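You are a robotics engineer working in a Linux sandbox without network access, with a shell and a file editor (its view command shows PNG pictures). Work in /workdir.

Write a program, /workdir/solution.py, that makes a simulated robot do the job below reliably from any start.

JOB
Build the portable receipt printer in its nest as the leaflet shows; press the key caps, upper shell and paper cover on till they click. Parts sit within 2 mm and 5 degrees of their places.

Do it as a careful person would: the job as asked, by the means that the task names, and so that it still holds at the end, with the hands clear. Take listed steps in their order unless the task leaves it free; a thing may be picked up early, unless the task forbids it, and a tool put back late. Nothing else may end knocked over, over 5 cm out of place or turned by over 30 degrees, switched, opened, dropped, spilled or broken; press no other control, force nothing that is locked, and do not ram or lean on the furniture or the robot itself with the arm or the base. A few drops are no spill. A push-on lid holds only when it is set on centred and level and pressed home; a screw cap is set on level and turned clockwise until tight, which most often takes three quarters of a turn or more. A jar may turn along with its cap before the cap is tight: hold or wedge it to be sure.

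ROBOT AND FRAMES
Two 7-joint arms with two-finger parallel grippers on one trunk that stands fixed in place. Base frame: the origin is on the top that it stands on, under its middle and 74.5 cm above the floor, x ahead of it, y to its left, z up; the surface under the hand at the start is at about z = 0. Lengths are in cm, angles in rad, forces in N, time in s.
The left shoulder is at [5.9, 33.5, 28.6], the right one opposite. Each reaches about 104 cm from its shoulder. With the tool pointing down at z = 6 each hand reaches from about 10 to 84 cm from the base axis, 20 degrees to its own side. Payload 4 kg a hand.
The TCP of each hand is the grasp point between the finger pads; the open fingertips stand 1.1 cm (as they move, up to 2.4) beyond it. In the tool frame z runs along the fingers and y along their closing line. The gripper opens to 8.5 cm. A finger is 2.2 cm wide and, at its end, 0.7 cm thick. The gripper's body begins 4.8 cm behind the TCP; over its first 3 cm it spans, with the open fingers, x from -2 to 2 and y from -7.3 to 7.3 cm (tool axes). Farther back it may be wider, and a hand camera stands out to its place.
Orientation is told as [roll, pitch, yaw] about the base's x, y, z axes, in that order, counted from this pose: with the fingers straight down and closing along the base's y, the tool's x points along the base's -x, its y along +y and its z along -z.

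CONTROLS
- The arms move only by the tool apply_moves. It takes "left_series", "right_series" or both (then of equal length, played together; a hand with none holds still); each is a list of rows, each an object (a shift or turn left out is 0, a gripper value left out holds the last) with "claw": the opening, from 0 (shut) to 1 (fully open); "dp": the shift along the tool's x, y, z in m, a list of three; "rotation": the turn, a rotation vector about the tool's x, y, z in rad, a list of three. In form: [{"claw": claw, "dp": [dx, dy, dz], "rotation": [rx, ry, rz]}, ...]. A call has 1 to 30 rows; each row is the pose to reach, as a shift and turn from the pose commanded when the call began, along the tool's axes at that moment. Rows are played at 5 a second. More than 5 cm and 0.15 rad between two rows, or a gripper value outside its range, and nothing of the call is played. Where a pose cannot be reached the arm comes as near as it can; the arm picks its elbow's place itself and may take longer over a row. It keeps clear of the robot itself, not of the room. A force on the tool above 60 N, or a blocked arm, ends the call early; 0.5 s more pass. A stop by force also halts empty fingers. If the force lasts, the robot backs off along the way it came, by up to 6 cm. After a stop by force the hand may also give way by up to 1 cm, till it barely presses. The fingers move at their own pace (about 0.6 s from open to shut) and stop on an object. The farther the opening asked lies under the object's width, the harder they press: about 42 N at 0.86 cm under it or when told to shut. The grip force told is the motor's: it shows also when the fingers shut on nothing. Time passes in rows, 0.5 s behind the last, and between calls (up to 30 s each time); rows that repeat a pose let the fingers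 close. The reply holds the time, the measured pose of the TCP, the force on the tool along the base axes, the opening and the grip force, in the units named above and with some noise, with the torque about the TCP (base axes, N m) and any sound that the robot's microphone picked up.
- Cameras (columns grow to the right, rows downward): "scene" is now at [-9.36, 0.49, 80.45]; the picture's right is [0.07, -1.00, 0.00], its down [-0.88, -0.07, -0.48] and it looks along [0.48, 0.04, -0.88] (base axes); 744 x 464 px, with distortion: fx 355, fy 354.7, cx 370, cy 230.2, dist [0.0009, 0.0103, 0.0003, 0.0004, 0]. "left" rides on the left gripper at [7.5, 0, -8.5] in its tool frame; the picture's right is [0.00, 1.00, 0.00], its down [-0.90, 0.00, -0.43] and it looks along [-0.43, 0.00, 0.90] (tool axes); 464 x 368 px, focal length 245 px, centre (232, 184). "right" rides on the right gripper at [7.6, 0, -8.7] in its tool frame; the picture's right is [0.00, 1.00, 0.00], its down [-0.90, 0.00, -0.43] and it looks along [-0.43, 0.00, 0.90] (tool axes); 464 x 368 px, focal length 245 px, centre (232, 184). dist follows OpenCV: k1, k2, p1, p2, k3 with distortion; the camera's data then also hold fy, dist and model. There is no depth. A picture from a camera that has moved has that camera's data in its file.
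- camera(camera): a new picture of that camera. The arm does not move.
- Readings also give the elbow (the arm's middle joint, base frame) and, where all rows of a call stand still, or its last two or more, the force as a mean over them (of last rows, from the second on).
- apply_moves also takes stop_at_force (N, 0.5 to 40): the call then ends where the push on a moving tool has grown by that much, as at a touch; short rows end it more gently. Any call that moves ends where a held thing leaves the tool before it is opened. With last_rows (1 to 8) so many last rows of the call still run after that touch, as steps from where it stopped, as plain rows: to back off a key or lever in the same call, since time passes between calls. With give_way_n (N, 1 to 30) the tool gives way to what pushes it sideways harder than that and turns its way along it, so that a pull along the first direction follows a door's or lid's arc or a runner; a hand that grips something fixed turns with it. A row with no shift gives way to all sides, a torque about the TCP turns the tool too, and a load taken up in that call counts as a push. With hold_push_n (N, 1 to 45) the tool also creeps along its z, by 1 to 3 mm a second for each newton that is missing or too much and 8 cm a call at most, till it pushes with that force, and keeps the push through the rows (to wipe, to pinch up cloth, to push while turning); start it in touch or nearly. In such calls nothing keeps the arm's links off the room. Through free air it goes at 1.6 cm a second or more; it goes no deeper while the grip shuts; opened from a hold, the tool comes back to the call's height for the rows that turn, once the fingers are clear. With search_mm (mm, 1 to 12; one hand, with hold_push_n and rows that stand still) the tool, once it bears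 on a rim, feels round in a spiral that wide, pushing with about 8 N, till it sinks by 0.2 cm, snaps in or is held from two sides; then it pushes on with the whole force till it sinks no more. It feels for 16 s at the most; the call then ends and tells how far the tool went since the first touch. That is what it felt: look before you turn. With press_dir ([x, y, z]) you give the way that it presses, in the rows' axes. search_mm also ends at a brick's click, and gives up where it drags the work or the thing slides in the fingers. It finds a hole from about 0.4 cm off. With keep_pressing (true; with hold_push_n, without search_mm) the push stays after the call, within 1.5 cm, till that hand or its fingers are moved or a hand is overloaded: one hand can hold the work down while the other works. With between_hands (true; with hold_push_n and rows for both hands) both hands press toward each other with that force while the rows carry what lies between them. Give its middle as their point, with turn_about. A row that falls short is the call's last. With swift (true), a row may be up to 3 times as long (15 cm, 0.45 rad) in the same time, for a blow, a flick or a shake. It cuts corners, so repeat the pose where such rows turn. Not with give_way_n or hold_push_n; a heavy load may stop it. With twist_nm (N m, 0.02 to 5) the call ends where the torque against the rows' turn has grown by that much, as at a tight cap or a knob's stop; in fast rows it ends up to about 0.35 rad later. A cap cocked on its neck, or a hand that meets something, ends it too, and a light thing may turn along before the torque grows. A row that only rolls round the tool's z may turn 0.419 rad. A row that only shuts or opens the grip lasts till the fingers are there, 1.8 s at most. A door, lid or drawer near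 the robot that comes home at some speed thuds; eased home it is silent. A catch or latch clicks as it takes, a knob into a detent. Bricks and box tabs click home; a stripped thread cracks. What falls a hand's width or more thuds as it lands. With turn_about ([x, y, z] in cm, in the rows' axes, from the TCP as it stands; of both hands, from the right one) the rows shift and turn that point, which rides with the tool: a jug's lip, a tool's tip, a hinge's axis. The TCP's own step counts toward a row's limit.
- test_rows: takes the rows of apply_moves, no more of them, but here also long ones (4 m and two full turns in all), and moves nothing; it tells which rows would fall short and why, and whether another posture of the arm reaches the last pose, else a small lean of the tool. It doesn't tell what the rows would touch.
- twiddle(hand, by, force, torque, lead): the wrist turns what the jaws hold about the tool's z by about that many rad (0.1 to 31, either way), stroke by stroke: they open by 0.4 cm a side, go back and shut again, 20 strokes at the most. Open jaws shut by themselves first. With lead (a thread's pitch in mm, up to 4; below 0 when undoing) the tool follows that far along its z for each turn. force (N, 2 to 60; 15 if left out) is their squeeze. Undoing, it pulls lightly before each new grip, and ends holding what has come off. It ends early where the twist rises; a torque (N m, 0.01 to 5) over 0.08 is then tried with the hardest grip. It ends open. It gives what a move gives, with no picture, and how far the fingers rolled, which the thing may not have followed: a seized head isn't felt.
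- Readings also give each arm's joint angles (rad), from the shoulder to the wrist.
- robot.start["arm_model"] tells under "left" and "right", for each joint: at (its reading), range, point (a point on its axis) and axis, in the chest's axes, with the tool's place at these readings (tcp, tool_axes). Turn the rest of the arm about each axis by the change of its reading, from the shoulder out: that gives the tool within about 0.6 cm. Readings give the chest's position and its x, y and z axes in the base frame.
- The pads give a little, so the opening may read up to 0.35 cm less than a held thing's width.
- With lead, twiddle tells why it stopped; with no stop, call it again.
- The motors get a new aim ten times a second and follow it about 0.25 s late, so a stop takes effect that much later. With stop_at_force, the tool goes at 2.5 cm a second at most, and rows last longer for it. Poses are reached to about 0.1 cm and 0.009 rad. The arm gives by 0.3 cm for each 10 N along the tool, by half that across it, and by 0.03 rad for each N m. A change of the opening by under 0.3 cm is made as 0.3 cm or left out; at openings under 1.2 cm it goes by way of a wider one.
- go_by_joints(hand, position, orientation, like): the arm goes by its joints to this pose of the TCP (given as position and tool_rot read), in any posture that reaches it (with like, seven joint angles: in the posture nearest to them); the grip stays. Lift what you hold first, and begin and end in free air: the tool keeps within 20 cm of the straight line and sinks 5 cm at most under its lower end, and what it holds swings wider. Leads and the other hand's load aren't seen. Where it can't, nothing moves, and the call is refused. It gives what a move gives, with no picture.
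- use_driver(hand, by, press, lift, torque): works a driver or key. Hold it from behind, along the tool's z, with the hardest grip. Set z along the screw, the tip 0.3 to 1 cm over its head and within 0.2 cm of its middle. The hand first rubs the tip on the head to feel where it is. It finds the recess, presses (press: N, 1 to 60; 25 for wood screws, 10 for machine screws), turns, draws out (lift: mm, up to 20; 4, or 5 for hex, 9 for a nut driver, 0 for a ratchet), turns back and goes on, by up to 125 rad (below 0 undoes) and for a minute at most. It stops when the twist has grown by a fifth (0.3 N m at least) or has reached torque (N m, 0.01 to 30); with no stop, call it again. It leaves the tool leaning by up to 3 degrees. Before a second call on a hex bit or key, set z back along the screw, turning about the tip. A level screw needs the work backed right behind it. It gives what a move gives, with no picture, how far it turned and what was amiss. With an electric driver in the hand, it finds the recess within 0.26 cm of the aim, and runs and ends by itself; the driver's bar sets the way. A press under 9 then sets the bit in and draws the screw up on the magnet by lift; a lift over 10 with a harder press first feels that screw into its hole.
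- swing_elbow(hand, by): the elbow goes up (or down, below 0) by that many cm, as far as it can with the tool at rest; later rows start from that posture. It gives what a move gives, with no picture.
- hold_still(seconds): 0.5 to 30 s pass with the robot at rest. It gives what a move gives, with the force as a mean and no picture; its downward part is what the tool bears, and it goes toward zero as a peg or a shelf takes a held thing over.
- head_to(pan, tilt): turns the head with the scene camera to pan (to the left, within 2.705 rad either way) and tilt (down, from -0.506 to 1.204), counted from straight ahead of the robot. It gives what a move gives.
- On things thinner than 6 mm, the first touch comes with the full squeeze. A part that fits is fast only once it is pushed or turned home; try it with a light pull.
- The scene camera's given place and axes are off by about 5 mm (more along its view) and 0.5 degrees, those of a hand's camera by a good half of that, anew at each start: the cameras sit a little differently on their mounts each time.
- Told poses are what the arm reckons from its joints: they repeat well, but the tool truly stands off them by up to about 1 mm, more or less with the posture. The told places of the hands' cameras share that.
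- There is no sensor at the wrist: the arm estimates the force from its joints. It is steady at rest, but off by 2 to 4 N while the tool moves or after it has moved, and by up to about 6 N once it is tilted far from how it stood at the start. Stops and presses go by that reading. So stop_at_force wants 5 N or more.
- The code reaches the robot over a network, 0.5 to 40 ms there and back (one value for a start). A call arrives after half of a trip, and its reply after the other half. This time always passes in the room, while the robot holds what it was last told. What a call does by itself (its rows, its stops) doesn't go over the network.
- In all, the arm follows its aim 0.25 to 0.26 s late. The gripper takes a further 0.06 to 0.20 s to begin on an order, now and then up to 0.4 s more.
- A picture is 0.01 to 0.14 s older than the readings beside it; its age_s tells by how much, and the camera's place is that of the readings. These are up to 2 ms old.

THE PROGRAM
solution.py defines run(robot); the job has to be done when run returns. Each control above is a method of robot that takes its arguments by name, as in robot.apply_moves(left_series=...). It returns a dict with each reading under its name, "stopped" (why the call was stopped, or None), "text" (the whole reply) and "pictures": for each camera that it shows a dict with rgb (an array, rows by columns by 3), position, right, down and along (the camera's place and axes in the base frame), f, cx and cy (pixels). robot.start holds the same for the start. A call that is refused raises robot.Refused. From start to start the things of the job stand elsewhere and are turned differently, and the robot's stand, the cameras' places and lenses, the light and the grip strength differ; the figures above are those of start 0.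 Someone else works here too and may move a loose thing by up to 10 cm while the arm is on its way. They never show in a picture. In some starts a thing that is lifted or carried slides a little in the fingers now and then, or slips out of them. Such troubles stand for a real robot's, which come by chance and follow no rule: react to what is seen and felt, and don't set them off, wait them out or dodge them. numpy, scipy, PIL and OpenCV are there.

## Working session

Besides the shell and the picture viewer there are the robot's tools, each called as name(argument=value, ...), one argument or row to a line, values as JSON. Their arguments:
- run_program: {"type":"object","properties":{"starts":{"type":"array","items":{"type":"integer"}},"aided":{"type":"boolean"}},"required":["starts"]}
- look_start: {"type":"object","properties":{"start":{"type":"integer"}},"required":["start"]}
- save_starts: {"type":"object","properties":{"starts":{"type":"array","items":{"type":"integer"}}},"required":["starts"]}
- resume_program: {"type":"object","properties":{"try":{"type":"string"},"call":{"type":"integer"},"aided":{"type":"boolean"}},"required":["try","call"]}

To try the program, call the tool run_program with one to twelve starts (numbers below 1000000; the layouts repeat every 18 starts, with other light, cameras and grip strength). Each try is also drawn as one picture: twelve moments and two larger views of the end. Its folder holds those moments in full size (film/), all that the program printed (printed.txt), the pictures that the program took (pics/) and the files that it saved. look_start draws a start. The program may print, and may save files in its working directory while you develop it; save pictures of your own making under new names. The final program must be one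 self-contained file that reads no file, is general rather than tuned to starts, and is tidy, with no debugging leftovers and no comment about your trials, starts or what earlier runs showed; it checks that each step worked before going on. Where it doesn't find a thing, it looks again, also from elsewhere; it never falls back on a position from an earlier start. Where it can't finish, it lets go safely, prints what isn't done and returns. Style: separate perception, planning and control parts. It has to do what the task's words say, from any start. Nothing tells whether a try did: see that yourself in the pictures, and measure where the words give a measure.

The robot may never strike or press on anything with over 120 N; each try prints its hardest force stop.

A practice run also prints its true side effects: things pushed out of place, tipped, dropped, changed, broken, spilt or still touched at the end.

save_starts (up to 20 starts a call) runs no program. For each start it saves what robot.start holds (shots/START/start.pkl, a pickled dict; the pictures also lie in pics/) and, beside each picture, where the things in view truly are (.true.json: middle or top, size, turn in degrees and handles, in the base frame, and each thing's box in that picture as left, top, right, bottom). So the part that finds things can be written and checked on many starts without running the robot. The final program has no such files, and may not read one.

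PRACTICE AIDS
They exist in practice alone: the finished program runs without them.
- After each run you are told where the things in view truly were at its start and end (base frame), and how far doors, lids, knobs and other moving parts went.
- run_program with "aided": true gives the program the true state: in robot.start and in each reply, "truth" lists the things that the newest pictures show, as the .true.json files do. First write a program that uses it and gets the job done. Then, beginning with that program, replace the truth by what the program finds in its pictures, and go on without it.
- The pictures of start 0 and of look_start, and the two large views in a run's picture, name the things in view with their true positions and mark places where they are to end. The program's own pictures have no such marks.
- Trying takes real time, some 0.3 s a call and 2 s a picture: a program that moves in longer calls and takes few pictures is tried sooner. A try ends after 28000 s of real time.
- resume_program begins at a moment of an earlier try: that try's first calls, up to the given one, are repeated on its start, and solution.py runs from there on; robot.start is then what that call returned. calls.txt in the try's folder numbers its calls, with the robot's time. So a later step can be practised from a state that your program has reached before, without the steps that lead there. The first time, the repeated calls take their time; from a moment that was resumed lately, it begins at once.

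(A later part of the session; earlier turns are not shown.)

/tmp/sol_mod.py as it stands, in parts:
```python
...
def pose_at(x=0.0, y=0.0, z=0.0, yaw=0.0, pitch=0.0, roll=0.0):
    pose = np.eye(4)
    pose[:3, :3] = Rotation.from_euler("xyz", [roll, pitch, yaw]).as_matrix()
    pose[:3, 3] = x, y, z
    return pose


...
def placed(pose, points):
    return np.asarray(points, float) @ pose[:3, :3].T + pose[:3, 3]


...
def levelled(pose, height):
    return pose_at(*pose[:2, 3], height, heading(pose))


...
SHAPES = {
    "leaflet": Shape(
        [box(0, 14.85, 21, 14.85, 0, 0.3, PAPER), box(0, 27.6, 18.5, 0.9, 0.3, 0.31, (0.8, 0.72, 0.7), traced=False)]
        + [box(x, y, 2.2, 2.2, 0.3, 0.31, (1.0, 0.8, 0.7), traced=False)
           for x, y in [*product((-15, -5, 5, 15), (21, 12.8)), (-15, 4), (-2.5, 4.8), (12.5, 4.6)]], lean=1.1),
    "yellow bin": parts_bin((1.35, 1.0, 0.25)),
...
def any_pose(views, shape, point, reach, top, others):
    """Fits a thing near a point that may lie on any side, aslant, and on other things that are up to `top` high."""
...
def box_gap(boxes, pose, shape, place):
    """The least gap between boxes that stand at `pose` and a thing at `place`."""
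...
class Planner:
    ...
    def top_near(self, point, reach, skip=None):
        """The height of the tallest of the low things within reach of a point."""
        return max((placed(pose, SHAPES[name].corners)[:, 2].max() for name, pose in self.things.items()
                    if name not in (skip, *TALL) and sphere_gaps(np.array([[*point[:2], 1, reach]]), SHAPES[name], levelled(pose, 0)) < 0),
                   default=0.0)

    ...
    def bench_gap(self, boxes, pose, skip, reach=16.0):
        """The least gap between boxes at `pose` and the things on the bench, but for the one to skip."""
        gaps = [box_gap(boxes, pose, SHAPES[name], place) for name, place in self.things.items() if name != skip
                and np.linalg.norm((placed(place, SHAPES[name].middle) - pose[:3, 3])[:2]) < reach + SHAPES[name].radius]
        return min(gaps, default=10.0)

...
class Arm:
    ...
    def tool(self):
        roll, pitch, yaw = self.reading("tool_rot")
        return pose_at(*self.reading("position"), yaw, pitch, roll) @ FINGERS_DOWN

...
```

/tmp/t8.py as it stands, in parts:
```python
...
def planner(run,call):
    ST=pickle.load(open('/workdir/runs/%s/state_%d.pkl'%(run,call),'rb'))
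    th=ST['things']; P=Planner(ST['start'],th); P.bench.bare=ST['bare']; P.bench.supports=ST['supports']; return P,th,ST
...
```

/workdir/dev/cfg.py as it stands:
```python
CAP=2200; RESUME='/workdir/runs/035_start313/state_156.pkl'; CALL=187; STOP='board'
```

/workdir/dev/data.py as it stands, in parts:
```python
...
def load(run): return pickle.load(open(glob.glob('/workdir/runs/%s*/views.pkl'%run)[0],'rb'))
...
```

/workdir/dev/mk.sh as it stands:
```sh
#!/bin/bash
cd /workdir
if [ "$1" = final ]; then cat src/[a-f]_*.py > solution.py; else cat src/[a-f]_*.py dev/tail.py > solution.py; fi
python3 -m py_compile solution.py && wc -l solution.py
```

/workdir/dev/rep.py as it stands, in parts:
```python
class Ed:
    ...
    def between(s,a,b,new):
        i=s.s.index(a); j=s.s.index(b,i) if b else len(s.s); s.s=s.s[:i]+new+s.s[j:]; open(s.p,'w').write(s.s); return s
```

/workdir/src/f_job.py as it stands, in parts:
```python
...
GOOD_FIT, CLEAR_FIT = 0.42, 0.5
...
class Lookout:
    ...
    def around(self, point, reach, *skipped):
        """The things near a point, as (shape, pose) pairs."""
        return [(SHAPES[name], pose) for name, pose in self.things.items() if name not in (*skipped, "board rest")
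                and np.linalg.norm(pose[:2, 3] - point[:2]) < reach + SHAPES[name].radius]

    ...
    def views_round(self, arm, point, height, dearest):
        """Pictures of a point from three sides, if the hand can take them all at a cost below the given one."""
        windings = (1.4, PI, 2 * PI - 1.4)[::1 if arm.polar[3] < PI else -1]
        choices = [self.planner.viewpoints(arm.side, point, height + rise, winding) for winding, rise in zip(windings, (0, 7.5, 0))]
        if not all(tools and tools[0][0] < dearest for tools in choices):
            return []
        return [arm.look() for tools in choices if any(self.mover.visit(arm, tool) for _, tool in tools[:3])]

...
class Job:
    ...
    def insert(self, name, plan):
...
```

```bash
cd /workdir && cp -r src /tmp/src_039 && cat > /tmp/e1.py <<'EOF'
import sys; sys.path.insert(0,'/workdir/dev')
from rep import Ed
e=Ed('f_job.py')
e.between('    def examine(self, name, point, reach):', '        level = levelled(found.pose, min(shape.rests', '''    def is_buried(self, name, pose):
        """Whether a part at a pose would have its middle inside another thing."""
        return self.planner.bench_gap((SHAPES[name].middle[None], np.zeros((1, 3))), pose, name) < -0.25

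    def nooks(self, name, point):
        """Points that cover the inside of the open printer, if a part that was lost at the point may have got there."""
        nest, is_open = self.things["nest"], "lower shell" in self.seated and "upper shell" not in self.seated
        likely = is_open and SHAPES[name].radius < 2.5 and np.linalg.norm(point - nest[:3, 3]) < 15
        return list(placed(nest, list(product((-2, 2), (-5, 0, 5), (0,))))) * int(likely)

    def examine(self, name, points, reach):
        """Finds from three sides how a part lies near one of the points. It may have toppled, or rest on other things."""
        shape, middle, views = SHAPES[name], np.mean(points, axis=0), []
        top = max(self.planner.top_near(point, reach + shape.radius, name) for point in points)
        arms = sorted(self.mover.arms.values(), key=lambda arm: np.linalg.norm(arm.tool[:2, 3] - middle[:2]))
        for dearest, arm in product((4, np.inf), arms):
            views += self.views_round(arm, middle, max(top + 6, 9.5), dearest) if len(views) < 2 else []
        fits = [any_pose(views, shape, point, reach, top, self.around(point, reach + 4, name)) for point in points if len(views) > 1]
        found = max((found for found in fits if not self.is_buried(name, found.pose)), key=lambda found: found.quality, default=None)
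        if not found or found.quality < GOOD_FIT:
            return False
''')
e('not self.examine(name, self.things[name][:3, 3], 1.0)):', 'not self.examine(name, [self.things[name][:3, 3]], 1.0)):')
e('''        leads = [(pose[:3, 3], 1.5) for score, pose in finds if score > (0.08 if dropped_here else 0.2)] + [(point, 2.5)] * dropped_here
        return any(self.examine(name, lead, reach + 0.2 * shape.radius) for lead, reach in leads)
''','''        leads = [([pose[:3, 3]], 1.5) for score, pose in finds if score > (0.08 if dropped_here else 0.2)]
        leads += [([point], 2.5), (self.nooks(name, point), 2.2)] * dropped_here
        return any(points and self.examine(name, points, reach + 0.2 * shape.radius) for points, reach in leads)
''')
EOF
python3 /tmp/e1.py && grep -n "examine" src/*.py && echo "CAP=760; RESUME='/workdir/runs/035_start313/state_156.pkl'; CALL=187; STOP='printer module'" > dev/cfg.py && bash dev/mk.sh && grep -h "ANY" runs/0[23]*/log.txt | wc -l
```

```text
src/f_job.py:214:    def examine(self, name, points, reach):
src/f_job.py:235:        if quality and (quality > 0.65 and len(shape.lies) == 1 or not self.examine(name, [self.things[name][:3, 3]], 1.0)):
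src/f_job.py:242:        return any(points and self.examine(name, points, reach + 0.2 * shape.radius) for points, reach in leads)
2438 solution.py
208
```

```bash
cd /workdir && cat src/[a-f]_*.py > /tmp/sol_mod.py && cat > /tmp/bur.py <<'EOF'
import sys,pickle,glob,re
sys.path.insert(0,'/tmp')
import numpy as np, sol_mod as S
n=0
for f in sorted(glob.glob('/workdir/runs/0[23]*/log.txt')):
    if 'ANY' not in open(f).read(): continue
    try: V=pickle.load(open(f.replace('log.txt','views.pkl'),'rb'))
    except Exception as e: continue
    for v in V:
        if 'any' not in v: continue
        name,idx,point,reach,top,others,pose,q,t=v['any']
        if q<0.42: continue
        sh=S.SHAPES[name]
        g=min([(S.box_gap((sh.middle[None],np.zeros((1,3))),pose,S.SHAPES[o],p),o) for o,p in others],default=(9,''))
        err=np.linalg.norm(S.placed(pose,sh.middle)-t['centre']) if t else -1
        n+=1
        if g[0]<0.15: print(f[14:27],name,'q%.2f gap %.2f %s err %.2f'%(q,g[0],g[1],err))
print(n)
EOF
timeout 550 python3 /tmp/bur.py
```

```text
025_start11/l roll q0.67 gap 0.14 leaflet err 26.33
025_start12/l roll q0.48 gap -0.45 upper shell err 1.76
025_start188/ upper shell q0.77 gap 0.14 display err 0.05
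025_start6/lo cover q0.54 gap -0.30 upper shell err 6.12
031_start203/ upper shell q0.81 gap -0.04 display err 0.05
035_start312/ upper shell q0.76 gap -0.06 display err 0.04
038_start313/ jack q0.48 gap -0.53 roll err 18.14
179
```

resume_program(
  try="035_start313",
  call=187,
  aided=true,
)

```text
start 313: the program ran to its end; ended at 766 s after 113 calls; force stops 0; side effects: none; picture: runs/039_start313/film.png
truly, at the start (base frame, cm): grey lower shell middle [34.5, 19.7, 1.4], turned -119.0 degrees; blue battery pack middle [52.2, 19.8, 1.0], turned 43.0 degrees; charging jack middle [35.8, -1.0, 0.6], turned -108.0 degrees; yellow-labelled printer module middle [45.9, 30.7, 1.6], turned 142.0 degrees; green control board middle [42.0, 7.1, 1.9], turned -133.0 degrees; display module middle [10.5, 2.7, 0.6], turned -133.0 degrees; white paper roll middle [4.8, 8.5, 1.5], turned 133.0 degrees; green key cap middle [14.4, -12.8, 0.6], turned 156.0 degrees; red key cap middle [30.1, -0.9, 0.6], turned -135.0 degrees; orange upper shell middle [-12.7, -7.4, 1.3], turned 64.0 degrees; smoked paper cover middle [15.8, -5.0, 0.6], turned -45.0 degrees; leaflet middle [42.0, -16.4, 13.3], turned -136.0 degrees; yellow parts bin middle [84.0, 19.2, 3.8], turned -135.0 degrees
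truly, at the end (base frame, cm): grey lower shell middle [23.1, 6.5, 2.2], turned -135.0 degrees; blue battery pack middle [33.7, 11.5, 1.0], turned 39.0 degrees; charging jack middle [35.9, 11.7, 2.6], turned 44.0 degrees; yellow-labelled printer module middle [45.9, 30.7, 1.6], turned 142.0 degrees; green control board middle [42.0, 7.1, 1.9], turned -133.0 degrees; display module middle [10.5, 2.7, 0.6], turned -133.0 degrees; white paper roll middle [4.8, 8.5, 1.5], turned 133.0 degrees; green key cap middle [14.4, -12.8, 0.6], turned 156.0 degrees; orange upper shell middle [-12.7, -7.4, 1.3], turned 64.0 degrees; smoked paper cover middle [15.8, -5.0, 0.6], turned -45.0 degrees; leaflet middle [42.0, -16.4, 13.3], turned -136.0 degrees; roll cradle middle [4.1, -12.6, 0.6], turned -135.0 degrees
```

```bash
cd /workdir && grep -v "^      fit\|picture" runs/039_start313/log.txt | cut -c1-220 | head -150
```

```text
==== battery at call 187
next_part battery
approach battery 
  [189] 388.3 r n5  [21.69, 8.05, 10.56] yaw -2.36 F [1.3, 0.0, -0.6] o 8.51 j 1.2 0.6 -0.1 -0.5  
review 
view_of [18.9  10.82  1.04]
  [192] 392.8 r n15  [18.99, 10.83, 15.04] yaw -0.53 F [0.3, -1.4, -2.2] o 8.51 j 0.9 0.6 -0.6 1.0  
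   TROUBLE in review the jack has left its place
free_hands 
==== jack at call 193
find jack
view_of [18.9  10.82  1.04]
  [195] 397.0 r n17  [18.91, 10.83, 15.04] yaw -2.62 F [0.3, -0.2, -1.1] o 8.51 j 1.3 0.5 -0.0 -0.8  
      best jack q0.22 n12 [10.29  1.05  0.  ] vs truth [-11.01  -6.35  -1.12] -154.8 tilt 90
      best jack q0.14 n16 [19.46 11.01  1.04] vs truth [-1.84  3.61 -0.09] 134.0 tilt 90
examine jack  
  [198] 413.1 r n5  [10.9, 1.23, 9.56] yaw 3.14 F [0.7, 0.0, -0.9] o 8.51 j 1.5 0.4 0.1 -1.3  
  [201] 415.6 r n9  [10.97, 1.33, 17.1] yaw -2.10 F [1.0, -0.8, -2.9] o 8.51 j 1.3 0.3 -0.2 -0.5  
  [204] 420.7 r n21  [10.93, 1.26, 9.54] yaw 0.52 F [-0.1, -1.6, 0.9] o 8.51 j 0.9 0.5 -0.7 1.7  
      ANY jack q0.32 n12 tilt 144 z 1.54 11s vs truth [-10.38  -3.99  -0.62] 33.9 tilt 90
examine jack  
  [207] 433.7 r n5  [18.88, 10.85, 9.49] yaw 0.00 F [-0.6, -0.8, -0.7] o 8.51 j 0.9 0.7 -0.5 1.5  
  [210] 437.8 r n17  [18.87, 10.78, 17.01] yaw -2.09 F [0.4, -0.4, -0.5] o 8.51 j 1.3 0.5 -0.0 -0.2  
  [213] 441.1 r n13  [18.91, 10.75, 9.49] yaw 2.62 F [-0.6, 0.1, 0.2] o 8.51 j 1.5 0.6 0.4 -1.5  
      ANY jack q0.24 n33 tilt 138 z 2.58 20s vs truth [-0.58  6.53  0.45] -133.1 tilt 90
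examine jack  
  [216] 462.7 r n3  [23.27, 6.5, 9.49] yaw 2.62 F [-0.4, -0.6, -1.0] o 8.51 j 1.4 0.6 0.4 -1.4  
  [219] 466.0 r n13  [23.3, 6.54, 17.02] yaw -2.09 F [-0.2, -0.9, -3.0] o 8.51 j 1.1 0.4 -0.0 -0.1  
  [222] 470.1 r n17  [23.22, 6.47, 9.5] yaw 0.00 F [0.6, -0.9, -1.1] o 8.51 j 0.8 0.6 -0.5 1.6  
      ANY jack q0.30 n33 tilt 160 z 3.20 29s vs truth [1.83 4.03 0.96] -53.4 tilt 90
      ANY jack q0.33 n33 tilt 162 z 3.47 26s vs truth [4.47 1.23 1.22] 45.1 tilt 90
      ANY jack q0.29 n29 tilt 147 z 2.30 19s vs truth [ 9.58 -2.96  0.12] -56.8 tilt 90
      ANY jack q0.33 n24 tilt 133 z 2.08 8s vs truth [-3.44 -0.89 -0.02] -66.9 tilt 90
      ANY jack q0.47 n50 tilt 90 z 1.68 11s vs truth [ 0.05 -0.01 -0.02] -0.1 tilt 90
      ANY jack q0.35 n25 tilt 148 z 2.29 10s vs truth [ 3.99 -8.46  0.1 ] -65.3 tilt 90
next_part jack
approach jack 
park left  
  [225] 501.9 l n6  [-17.58, 54.6, 13.04] yaw 1.38 F [1.1, 0.5, 1.3] o 8.51 j -1.7 0.4 0.9 -1.6  
  [227] 505.1 r n13  [21.38, 7.48, 9.02] yaw -1.55 F [0.3, -2.0, -0.8] o 8.51 j 1.1 0.6 -0.1 0.3  
take jack right cost 14.0 grip [0.   0.   0.   0.   2.22] open 2.8 tilt 0.00 final False
  [228] 506.4 r n4  [21.35, 7.33, 6.14] yaw -1.55 F [1.0, -0.2, 0.3] o 2.85 j 1.2 0.6 -0.1 0.3  
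  [229] 508.1 r n6 stop_=8 [21.33, 7.41, 3.6] yaw -1.55 F [1.0, -0.6, 0.3] o 2.85 j 1.2 0.7 -0.1 0.3  
  [230] 509.3 r n2  [21.35, 7.4, 3.6] yaw -1.55 F [0.3, -0.5, -0.1] o 2.26 j 1.2 0.7 -0.1 0.3  
  [231] 510.6 r n4  [21.27, 7.38, 9.27] yaw -1.55 F [0.4, -1.7, -2.4] o 2.26 j 1.1 0.6 -0.1 0.3  
set_down right
park left  
  [233] 515.0 r n12  [34.79, 12.98, 9.27] yaw -0.81 F [0.7, -0.8, -2.2] o 2.26 j 1.3 1.0 0.0 0.8  
  [234] 517.0 r n7  [34.76, 13.04, 4.47] yaw -0.81 F [-1.1, -3.2, 10.7] o 2.26 j 1.3 1.1 0.0 0.8  
  [235] 518.1 r n11 stop_=6 [34.72, 13.04, 4.48] yaw -0.81 F [1.8, 0.0, 0.4] o 2.26 j 1.3 1.1 0.0 0.8 stopped in row 3 (right hand): FORCE 
  [236] 520.9 r n6  [34.66, 13.07, 8.96] yaw -0.82 F [2.8, -1.1, -1.2] o 8.47 j 1.3 1.0 0.0 0.8  
find jack
view_of [35.26 12.48  0.  ]
park left  
  [238] 525.5 r n19  [35.2, 12.48, 15.03] yaw 3.14 F [-0.6, -1.5, -1.0] o 8.47 j 1.2 0.7 0.4 -0.8  
      best jack q0.20 n11 [30.41 -0.44  0.  ] vs truth [ -5.49 -12.14  -2.02] -178.5 tilt 90
      best jack q0.37 n16 [35.16 11.62  0.  ] vs truth [-0.74 -0.08 -2.02] 6.4 tilt 90
examine jack  
  [241] 539.2 r n9  [31.11, 0.12, 9.56] yaw 2.09 F [0.6, -0.1, -1.2] o 8.47 j 1.4 0.6 0.6 -1.5  
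  [244] 543.3 r n17  [31.15, 0.12, 16.99] yaw -2.09 F [0.2, -1.0, -1.9] o 8.47 j 1.0 0.4 0.1 0.2  
  [247] 546.6 r n13  [31.13, 0.17, 9.53] yaw -0.53 F [1.0, -0.1, -0.8] o 8.47 j 0.7 0.6 -0.3 1.5  
      ANY jack q0.23 n44 tilt 86 z 0.61 26s vs truth [ -5.71 -12.56  -1.95] -72.5 tilt 90
examine jack  
  [250] 574.3 r n4  [35.26, 12.47, 9.49] yaw -0.53 F [0.1, -0.7, -0.1] o 8.47 j 0.8 0.8 -0.3 1.4  
  [253] 577.6 r n13  [35.24, 12.54, 16.94] yaw -2.09 F [0.6, -0.4, -1.9] o 8.47 j 1.1 0.7 0.1 0.1  
  [256] 580.9 r n13  [35.25, 12.48, 9.49] yaw 2.61 F [1.1, -1.0, 0.7] o 8.47 j 1.3 0.8 0.5 -1.2  
      ANY jack q0.36 n39 tilt 165 z 1.18 22s vs truth [ 0.32 -0.22 -1.97] 1.3 tilt 90
examine jack  
  [259] 604.8 r n4  [23.26, 6.4, 9.49] yaw 2.61 F [1.2, 0.0, -0.7] o 8.47 j 1.5 0.6 0.5 -1.3  
  [262] 608.2 r n13  [23.29, 6.5, 16.95] yaw -2.09 F [-0.2, -1.4, -3.9] o 8.47 j 1.3 0.4 0.1 -0.0  
  [265] 612.3 r n17  [23.22, 6.47, 9.52] yaw 0.00 F [-0.4, -1.9, 0.3] o 8.47 j 0.9 0.6 -0.4 1.7  
      ANY jack q0.30 n30 tilt 164 z 3.22 21s vs truth [-12.86  -0.19   0.06] -93.3 tilt 90
      ANY jack q0.35 n32 tilt 163 z 3.45 20s vs truth [-10.24  -3.12   0.3 ] 3.2 tilt 90
      ANY jack q0.25 n32 tilt 163 z 2.21 13s vs truth [-5.45 -6.83 -0.94] 85.8 tilt 90
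      ANY jack q0.37 n34 tilt 127 z 3.06 13s vs truth [-17.39  -5.31   0.11] -119.3 tilt 90
      ANY jack q0.26 n40 tilt 80 z 2.11 15s vs truth [-14.62  -7.87  -0.4 ] -174.5 tilt 90
      ANY jack q0.26 n27 tilt 80 z 1.55 12s vs truth [ -9.63 -13.1   -0.94] -13.1 tilt 90
view_of [35.26 12.48  0.  ]
  [268] 643.9 r n5  [35.31, 12.44, 14.98] yaw 0.00 F [0.4, -1.3, -0.9] o 8.47 j 0.8 0.7 -0.4 1.9  
      best jack q0.31 n7 [41.61 10.97 -0.  ] vs truth [ 5.71 -0.73 -2.03] 138.3 tilt 90
      best jack q0.23 n18 [34.86 12.89 -0.  ] vs truth [-1.04  1.19 -2.03] -3.4 tilt 90
view_of [36.09  0.73  0.  ]
  [271] 658.8 r n4  [36.06, 0.73, 14.97] yaw 0.00 F [1.6, 0.9, -1.3] o 8.47 j 0.6 0.6 -0.4 2.1  
      best jack q0.32 n16 [36.27 12.29 -0.  ] vs truth [ 0.37  0.59 -2.03] 166.5 tilt 90
examine jack  
  [274] 670.1 r n5  [36.72, 12.71, 9.45] yaw -0.53 F [0.5, -1.3, -1.2] o 8.47 j 0.8 0.8 -0.3 1.5  
  [277] 673.5 r n13  [36.65, 12.76, 17.0] yaw -2.09 F [0.5, -1.4, -1.3] o 8.47 j 1.1 0.7 0.1 0.1  
  [280] 676.8 r n13  [36.71, 12.66, 9.46] yaw 2.62 F [1.1, -1.3, 1.3] o 8.47 j 1.3 0.8 0.5 -1.2  
      ANY jack q0.42 n39 tilt 177 z 1.00 24s vs truth [-0.05 -0.44 -2.18] 3.3 tilt 90
next_part jack
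approach jack 
  [283] 708.8 r n7  [36.39, 10.75, 9.06] yaw 2.40 F [0.0, -0.2, -1.3] o 8.47 j 0.7 0.9 0.2 -0.8  
take jack right cost 16.2 grip [0.   0.   0.   0.   2.22] open 4.0 tilt 0.70 final False
  [284] 710.4 r n5  [36.33, 10.76, 5.08] yaw 2.39 F [-0.4, -0.4, 0.7] o 4.0 j 0.7 1.0 0.2 -0.7  
  [285] 711.8 r n5 stop_=8 [36.38, 10.76, 4.22] yaw 2.39 F [1.0, -2.2, 1.4] o 4.03 j 0.7 1.0 0.2 -0.7 stopped in row 4 (right hand): FORCE 
   TROUBLE in take the fingers met something beside the jack
free_hands 
  [286] 713.3 r n5  [36.32, 10.71, 9.06] yaw 2.39 F [0.1, 0.0, -1.4] o 4.03 j 0.7 0.9 0.2 -0.8  
find jack
view_of [35.82 11.28  1.  ]
  [288] 718.3 r n19  [35.75, 11.26, 15.02] yaw -1.57 F [0.4, -0.1, -1.0] o 8.51 j 0.9 0.7 -0.1 0.6  
      best jack q0.28 n13 [44.89 -0.48  0.  ] vs truth [  8.99 -12.18  -2.02] -16.4 tilt 90
      best jack q0.54 n15 [35.99 11.1   1.  ] vs truth [ 0.12 -0.62 -2.18] -2.0 tilt 90
examine jack  
  [291] 728.1 r n9  [35.97, 11.12, 9.51] yaw -0.52 F [0.0, -0.9, 1.8] o 8.51 j 0.8 0.8 -0.3 1.4  
  [294] 731.4 r n13  [35.98, 11.11, 16.92] yaw -2.10 F [-0.6, -0.8, -2.1] o 8.51 j 1.0 0.6 0.1 0.1  
  [297] 734.7 r n13  [36.03, 11.09, 9.48] yaw 2.62 F [0.1, -1.3, -0.1] o 8.51 j 1.2 0.8 0.5 -1.2  
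      ANY jack q0.39 n39 tilt 155 z 1.03 21s vs truth [-0.58 -0.85 -2.09] 179.6 tilt 90
next_part jack
approach jack 
  [300] 765.5 r n13  [35.31, 10.48, 9.04] yaw -2.41 F [0.5, -2.9, -2.2] o 8.51 j 1.6 0.8 0.7 -0.7  
TROUBLE clock cap
END seated 1 clock 765.5 pics 31 cpu 403
```

View /workdir/runs/039_start313/film.png

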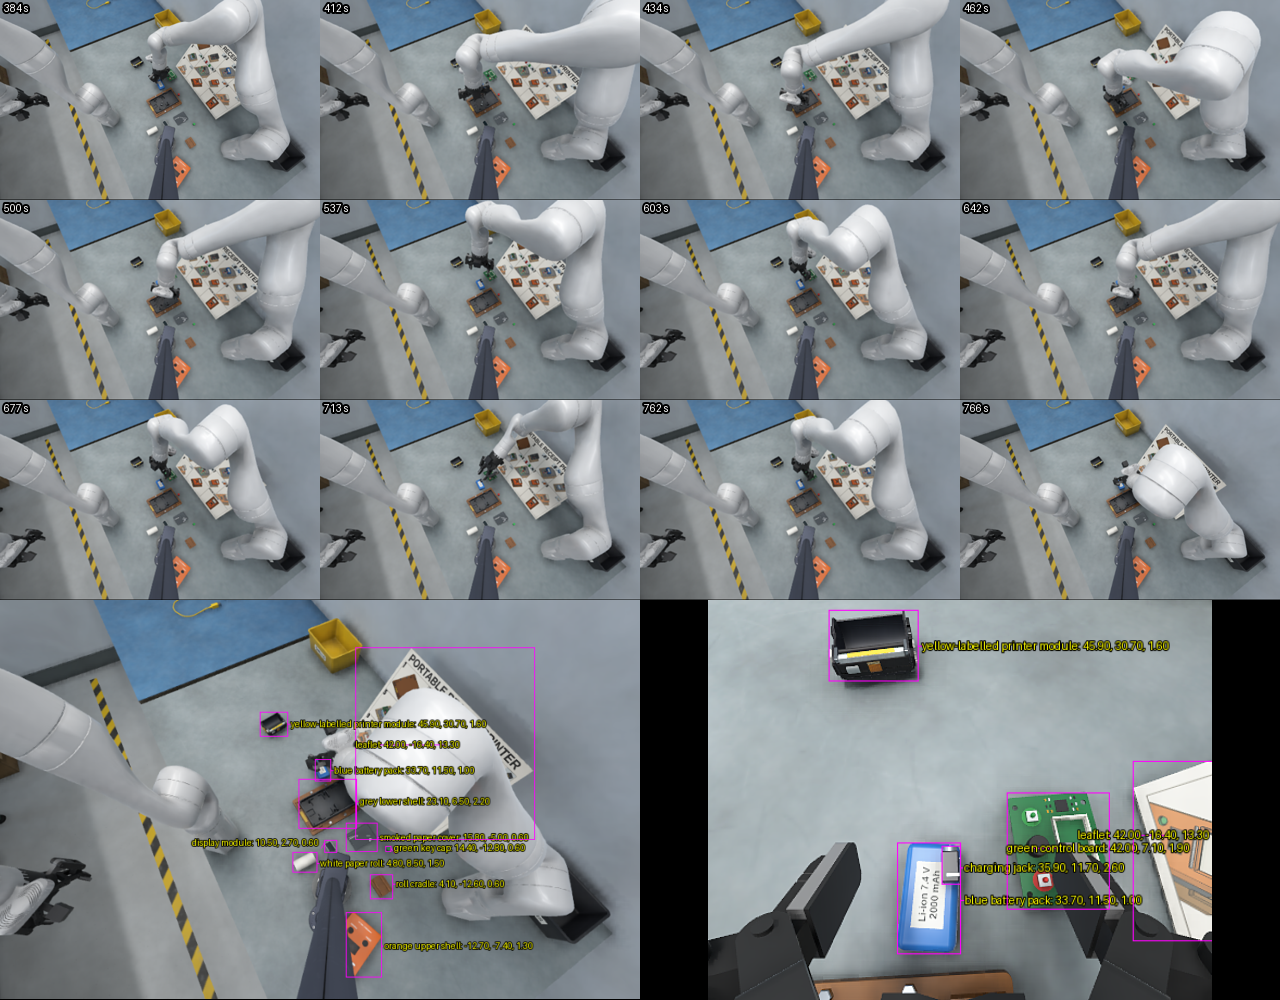

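```bash
cd /workdir && python3 - <<'EOF'
import pickle,sys
sys.path.insert(0,'/tmp')
import sol_mod as S, numpy as np
st=pickle.load(open('/workdir/runs/035_start313/state_156.pkl','rb'))
print(st['things']['battery'][:3,3])
st['things']['battery']=S.pose_at(33.7,11.5,0,np.radians(39))
pickle.dump(st,open('/workdir/dev/state_313.pkl','wb'))
EOF
echo "CAP=900; RESUME='/workdir/dev/state_313.pkl'; CALL=187; STOP='printer module'" > dev/cfg.py && bash dev/mk.sh
```

```text
[5.23374187e+01 1.98760605e+01 2.57744831e-03]
2438 solution.py
```

resume_program(
  try="035_start313",
  call=187,
  aided=true,
)

```text
start 313: the program ran to its end; ended at 626 s after 96 calls; force stops 0; side effects: none; picture: runs/040_start313/film.png
truly, at the start (base frame, cm): grey lower shell middle [34.5, 19.7, 1.4], turned -119.0 degrees; blue battery pack middle [52.2, 19.8, 1.0], turned 43.0 degrees; charging jack middle [35.8, -1.0, 0.6], turned -108.0 degrees; yellow-labelled printer module middle [45.9, 30.7, 1.6], turned 142.0 degrees; green control board middle [42.0, 7.1, 1.9], turned -133.0 degrees; display module middle [10.5, 2.7, 0.6], turned -133.0 degrees; white paper roll middle [4.8, 8.5, 1.5], turned 133.0 degrees; green key cap middle [14.4, -12.8, 0.6], turned 156.0 degrees; red key cap middle [30.1, -0.9, 0.6], turned -135.0 degrees; orange upper shell middle [-12.7, -7.4, 1.3], turned 64.0 degrees; smoked paper cover middle [15.8, -5.0, 0.6], turned -45.0 degrees; leaflet middle [42.0, -16.4, 13.3], turned -136.0 degrees; yellow parts bin middle [84.0, 19.2, 3.8], turned -135.0 degrees
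truly, at the end (base frame, cm): grey lower shell middle [23.2, 6.5, 2.2], turned -135.0 degrees; blue battery pack middle [21.7, 8.1, 2.0], turned 44.0 degrees; charging jack middle [19.0, 10.8, 1.6], turned 135.0 degrees; yellow-labelled printer module middle [45.9, 30.7, 1.6], turned 142.0 degrees; green control board middle [42.0, 7.1, 1.9], turned -133.0 degrees; display module middle [10.5, 2.7, 0.6], turned -133.0 degrees; white paper roll middle [4.8, 8.5, 1.5], turned 133.0 degrees; green key cap middle [14.4, -12.8, 0.6], turned 156.0 degrees; red key cap middle [30.1, -0.9, 0.6], turned -135.0 degrees; orange upper shell middle [-12.7, -7.4, 1.3], turned 64.0 degrees; smoked paper cover middle [15.8, -5.0, 0.6], turned -45.0 degrees; roll cradle middle [4.1, -12.6, 0.6], turned -135.0 degrees; board rest middle [42.0, 7.1, 0.7], turned -133.0 degrees; leaflet middle [42.0, -16.4, 13.3], turned -136.0 degrees
```

```bash
cd /workdir && grep "ANY\|TROUBLE\|====\|confirmed\|lowered\|^take\|^END" runs/040_start313/log.txt | cut -c1-170; echo "CAP=2200" > dev/cfg.py; bash dev/mk.sh final; grep -n "print(\|open(\|truth\|pickle" solution.py; python3 -m pyflakes solution.py 2>/dev/null; awk 'length>135' solution.py | wc -l
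```

```text
==== battery at call 187
   TROUBLE in review the jack has left its place
==== jack at call 193
      ANY jack q0.48 n14 tilt 166 z 1.23 21s vs truth [-10.33  -4.05  -1.02] 133.5 tilt 90
      ANY jack q0.33 n46 tilt 84 z 1.61 29s vs truth [-0.7   6.29 -0.03] -134.1 tilt 90
      ANY jack q0.27 n29 tilt 139 z 3.21 23s vs truth [1.75 4.02 1.08] -56.1 tilt 90
      ANY jack q0.31 n32 tilt 163 z 3.36 19s vs truth [4.45 1.19 1.11] 44.1 tilt 90
      ANY jack q0.36 n29 tilt 105 z 3.24 16s vs truth [ 8.78 -2.59  1.39] 124.0 tilt 90
      ANY jack q0.24 n29 tilt 145 z 3.39 13s vs truth [-2.75 -1.    1.22] -45.4 tilt 90
      ANY jack q0.43 n48 tilt 92 z 1.69 22s vs truth [ 0.04  0.01 -0.03] 1.6 tilt 90
      ANY jack q0.31 n33 tilt 125 z 1.93 13s vs truth [ 2.65 -7.08 -0.1 ] -75.0 tilt 90
take jack left cost 13.6 grip [0.   0.   0.   0.   2.22] open 2.8 tilt 0.00 final False
      ANY jack q0.75 n49 tilt 0 z 0.00 10s vs truth [ 0.07  0.04 -0.02] 0.1
take jack left cost 2.7 grip [-0.45  0.    0.55  1.57  1.3 ] open 3.1 tilt 0.00 final True
      lowered True [-0.03 -0.04  0.03] [-0. -0.  0.]
      confirmed jack True [ 0.05 -0.03  0.  ] [0.  0.  0.5]
==== battery at call 266
take battery left cost 2.5 grip [0.   0.   1.15 1.57 3.7 ] open 5.5 tilt 0.00 final True
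      lowered True [-0.01  0.02  0.01] [ 0.  -0.2 -0.2]
      confirmed battery True [-0.06 -0.03  0.  ] [ 0.   0.  -0.7]
==== printer module at call 283
END seated 3 clock 626.1 pics 24 cpu 204
2298 solution.py
2282:            print(f"The hands are not clear: {trouble}.")
2291:            print(f"Stopped: {trouble}.")
2294:            print(f"Not mounted: {', '.join(self.lookout.due)}.")
4
```

```bash
cd /workdir && cp solution.py /tmp/final_041.py && cp -r src /tmp/src_041 && awk 'length>135 {print FILENAME": "FNR": "length}' src/*.py
```

```text
src/c_see.py: 353: 136
src/d_plan.py: 178: 139
src/f_job.py: 139: 138
src/f_job.py: 180: 136
```

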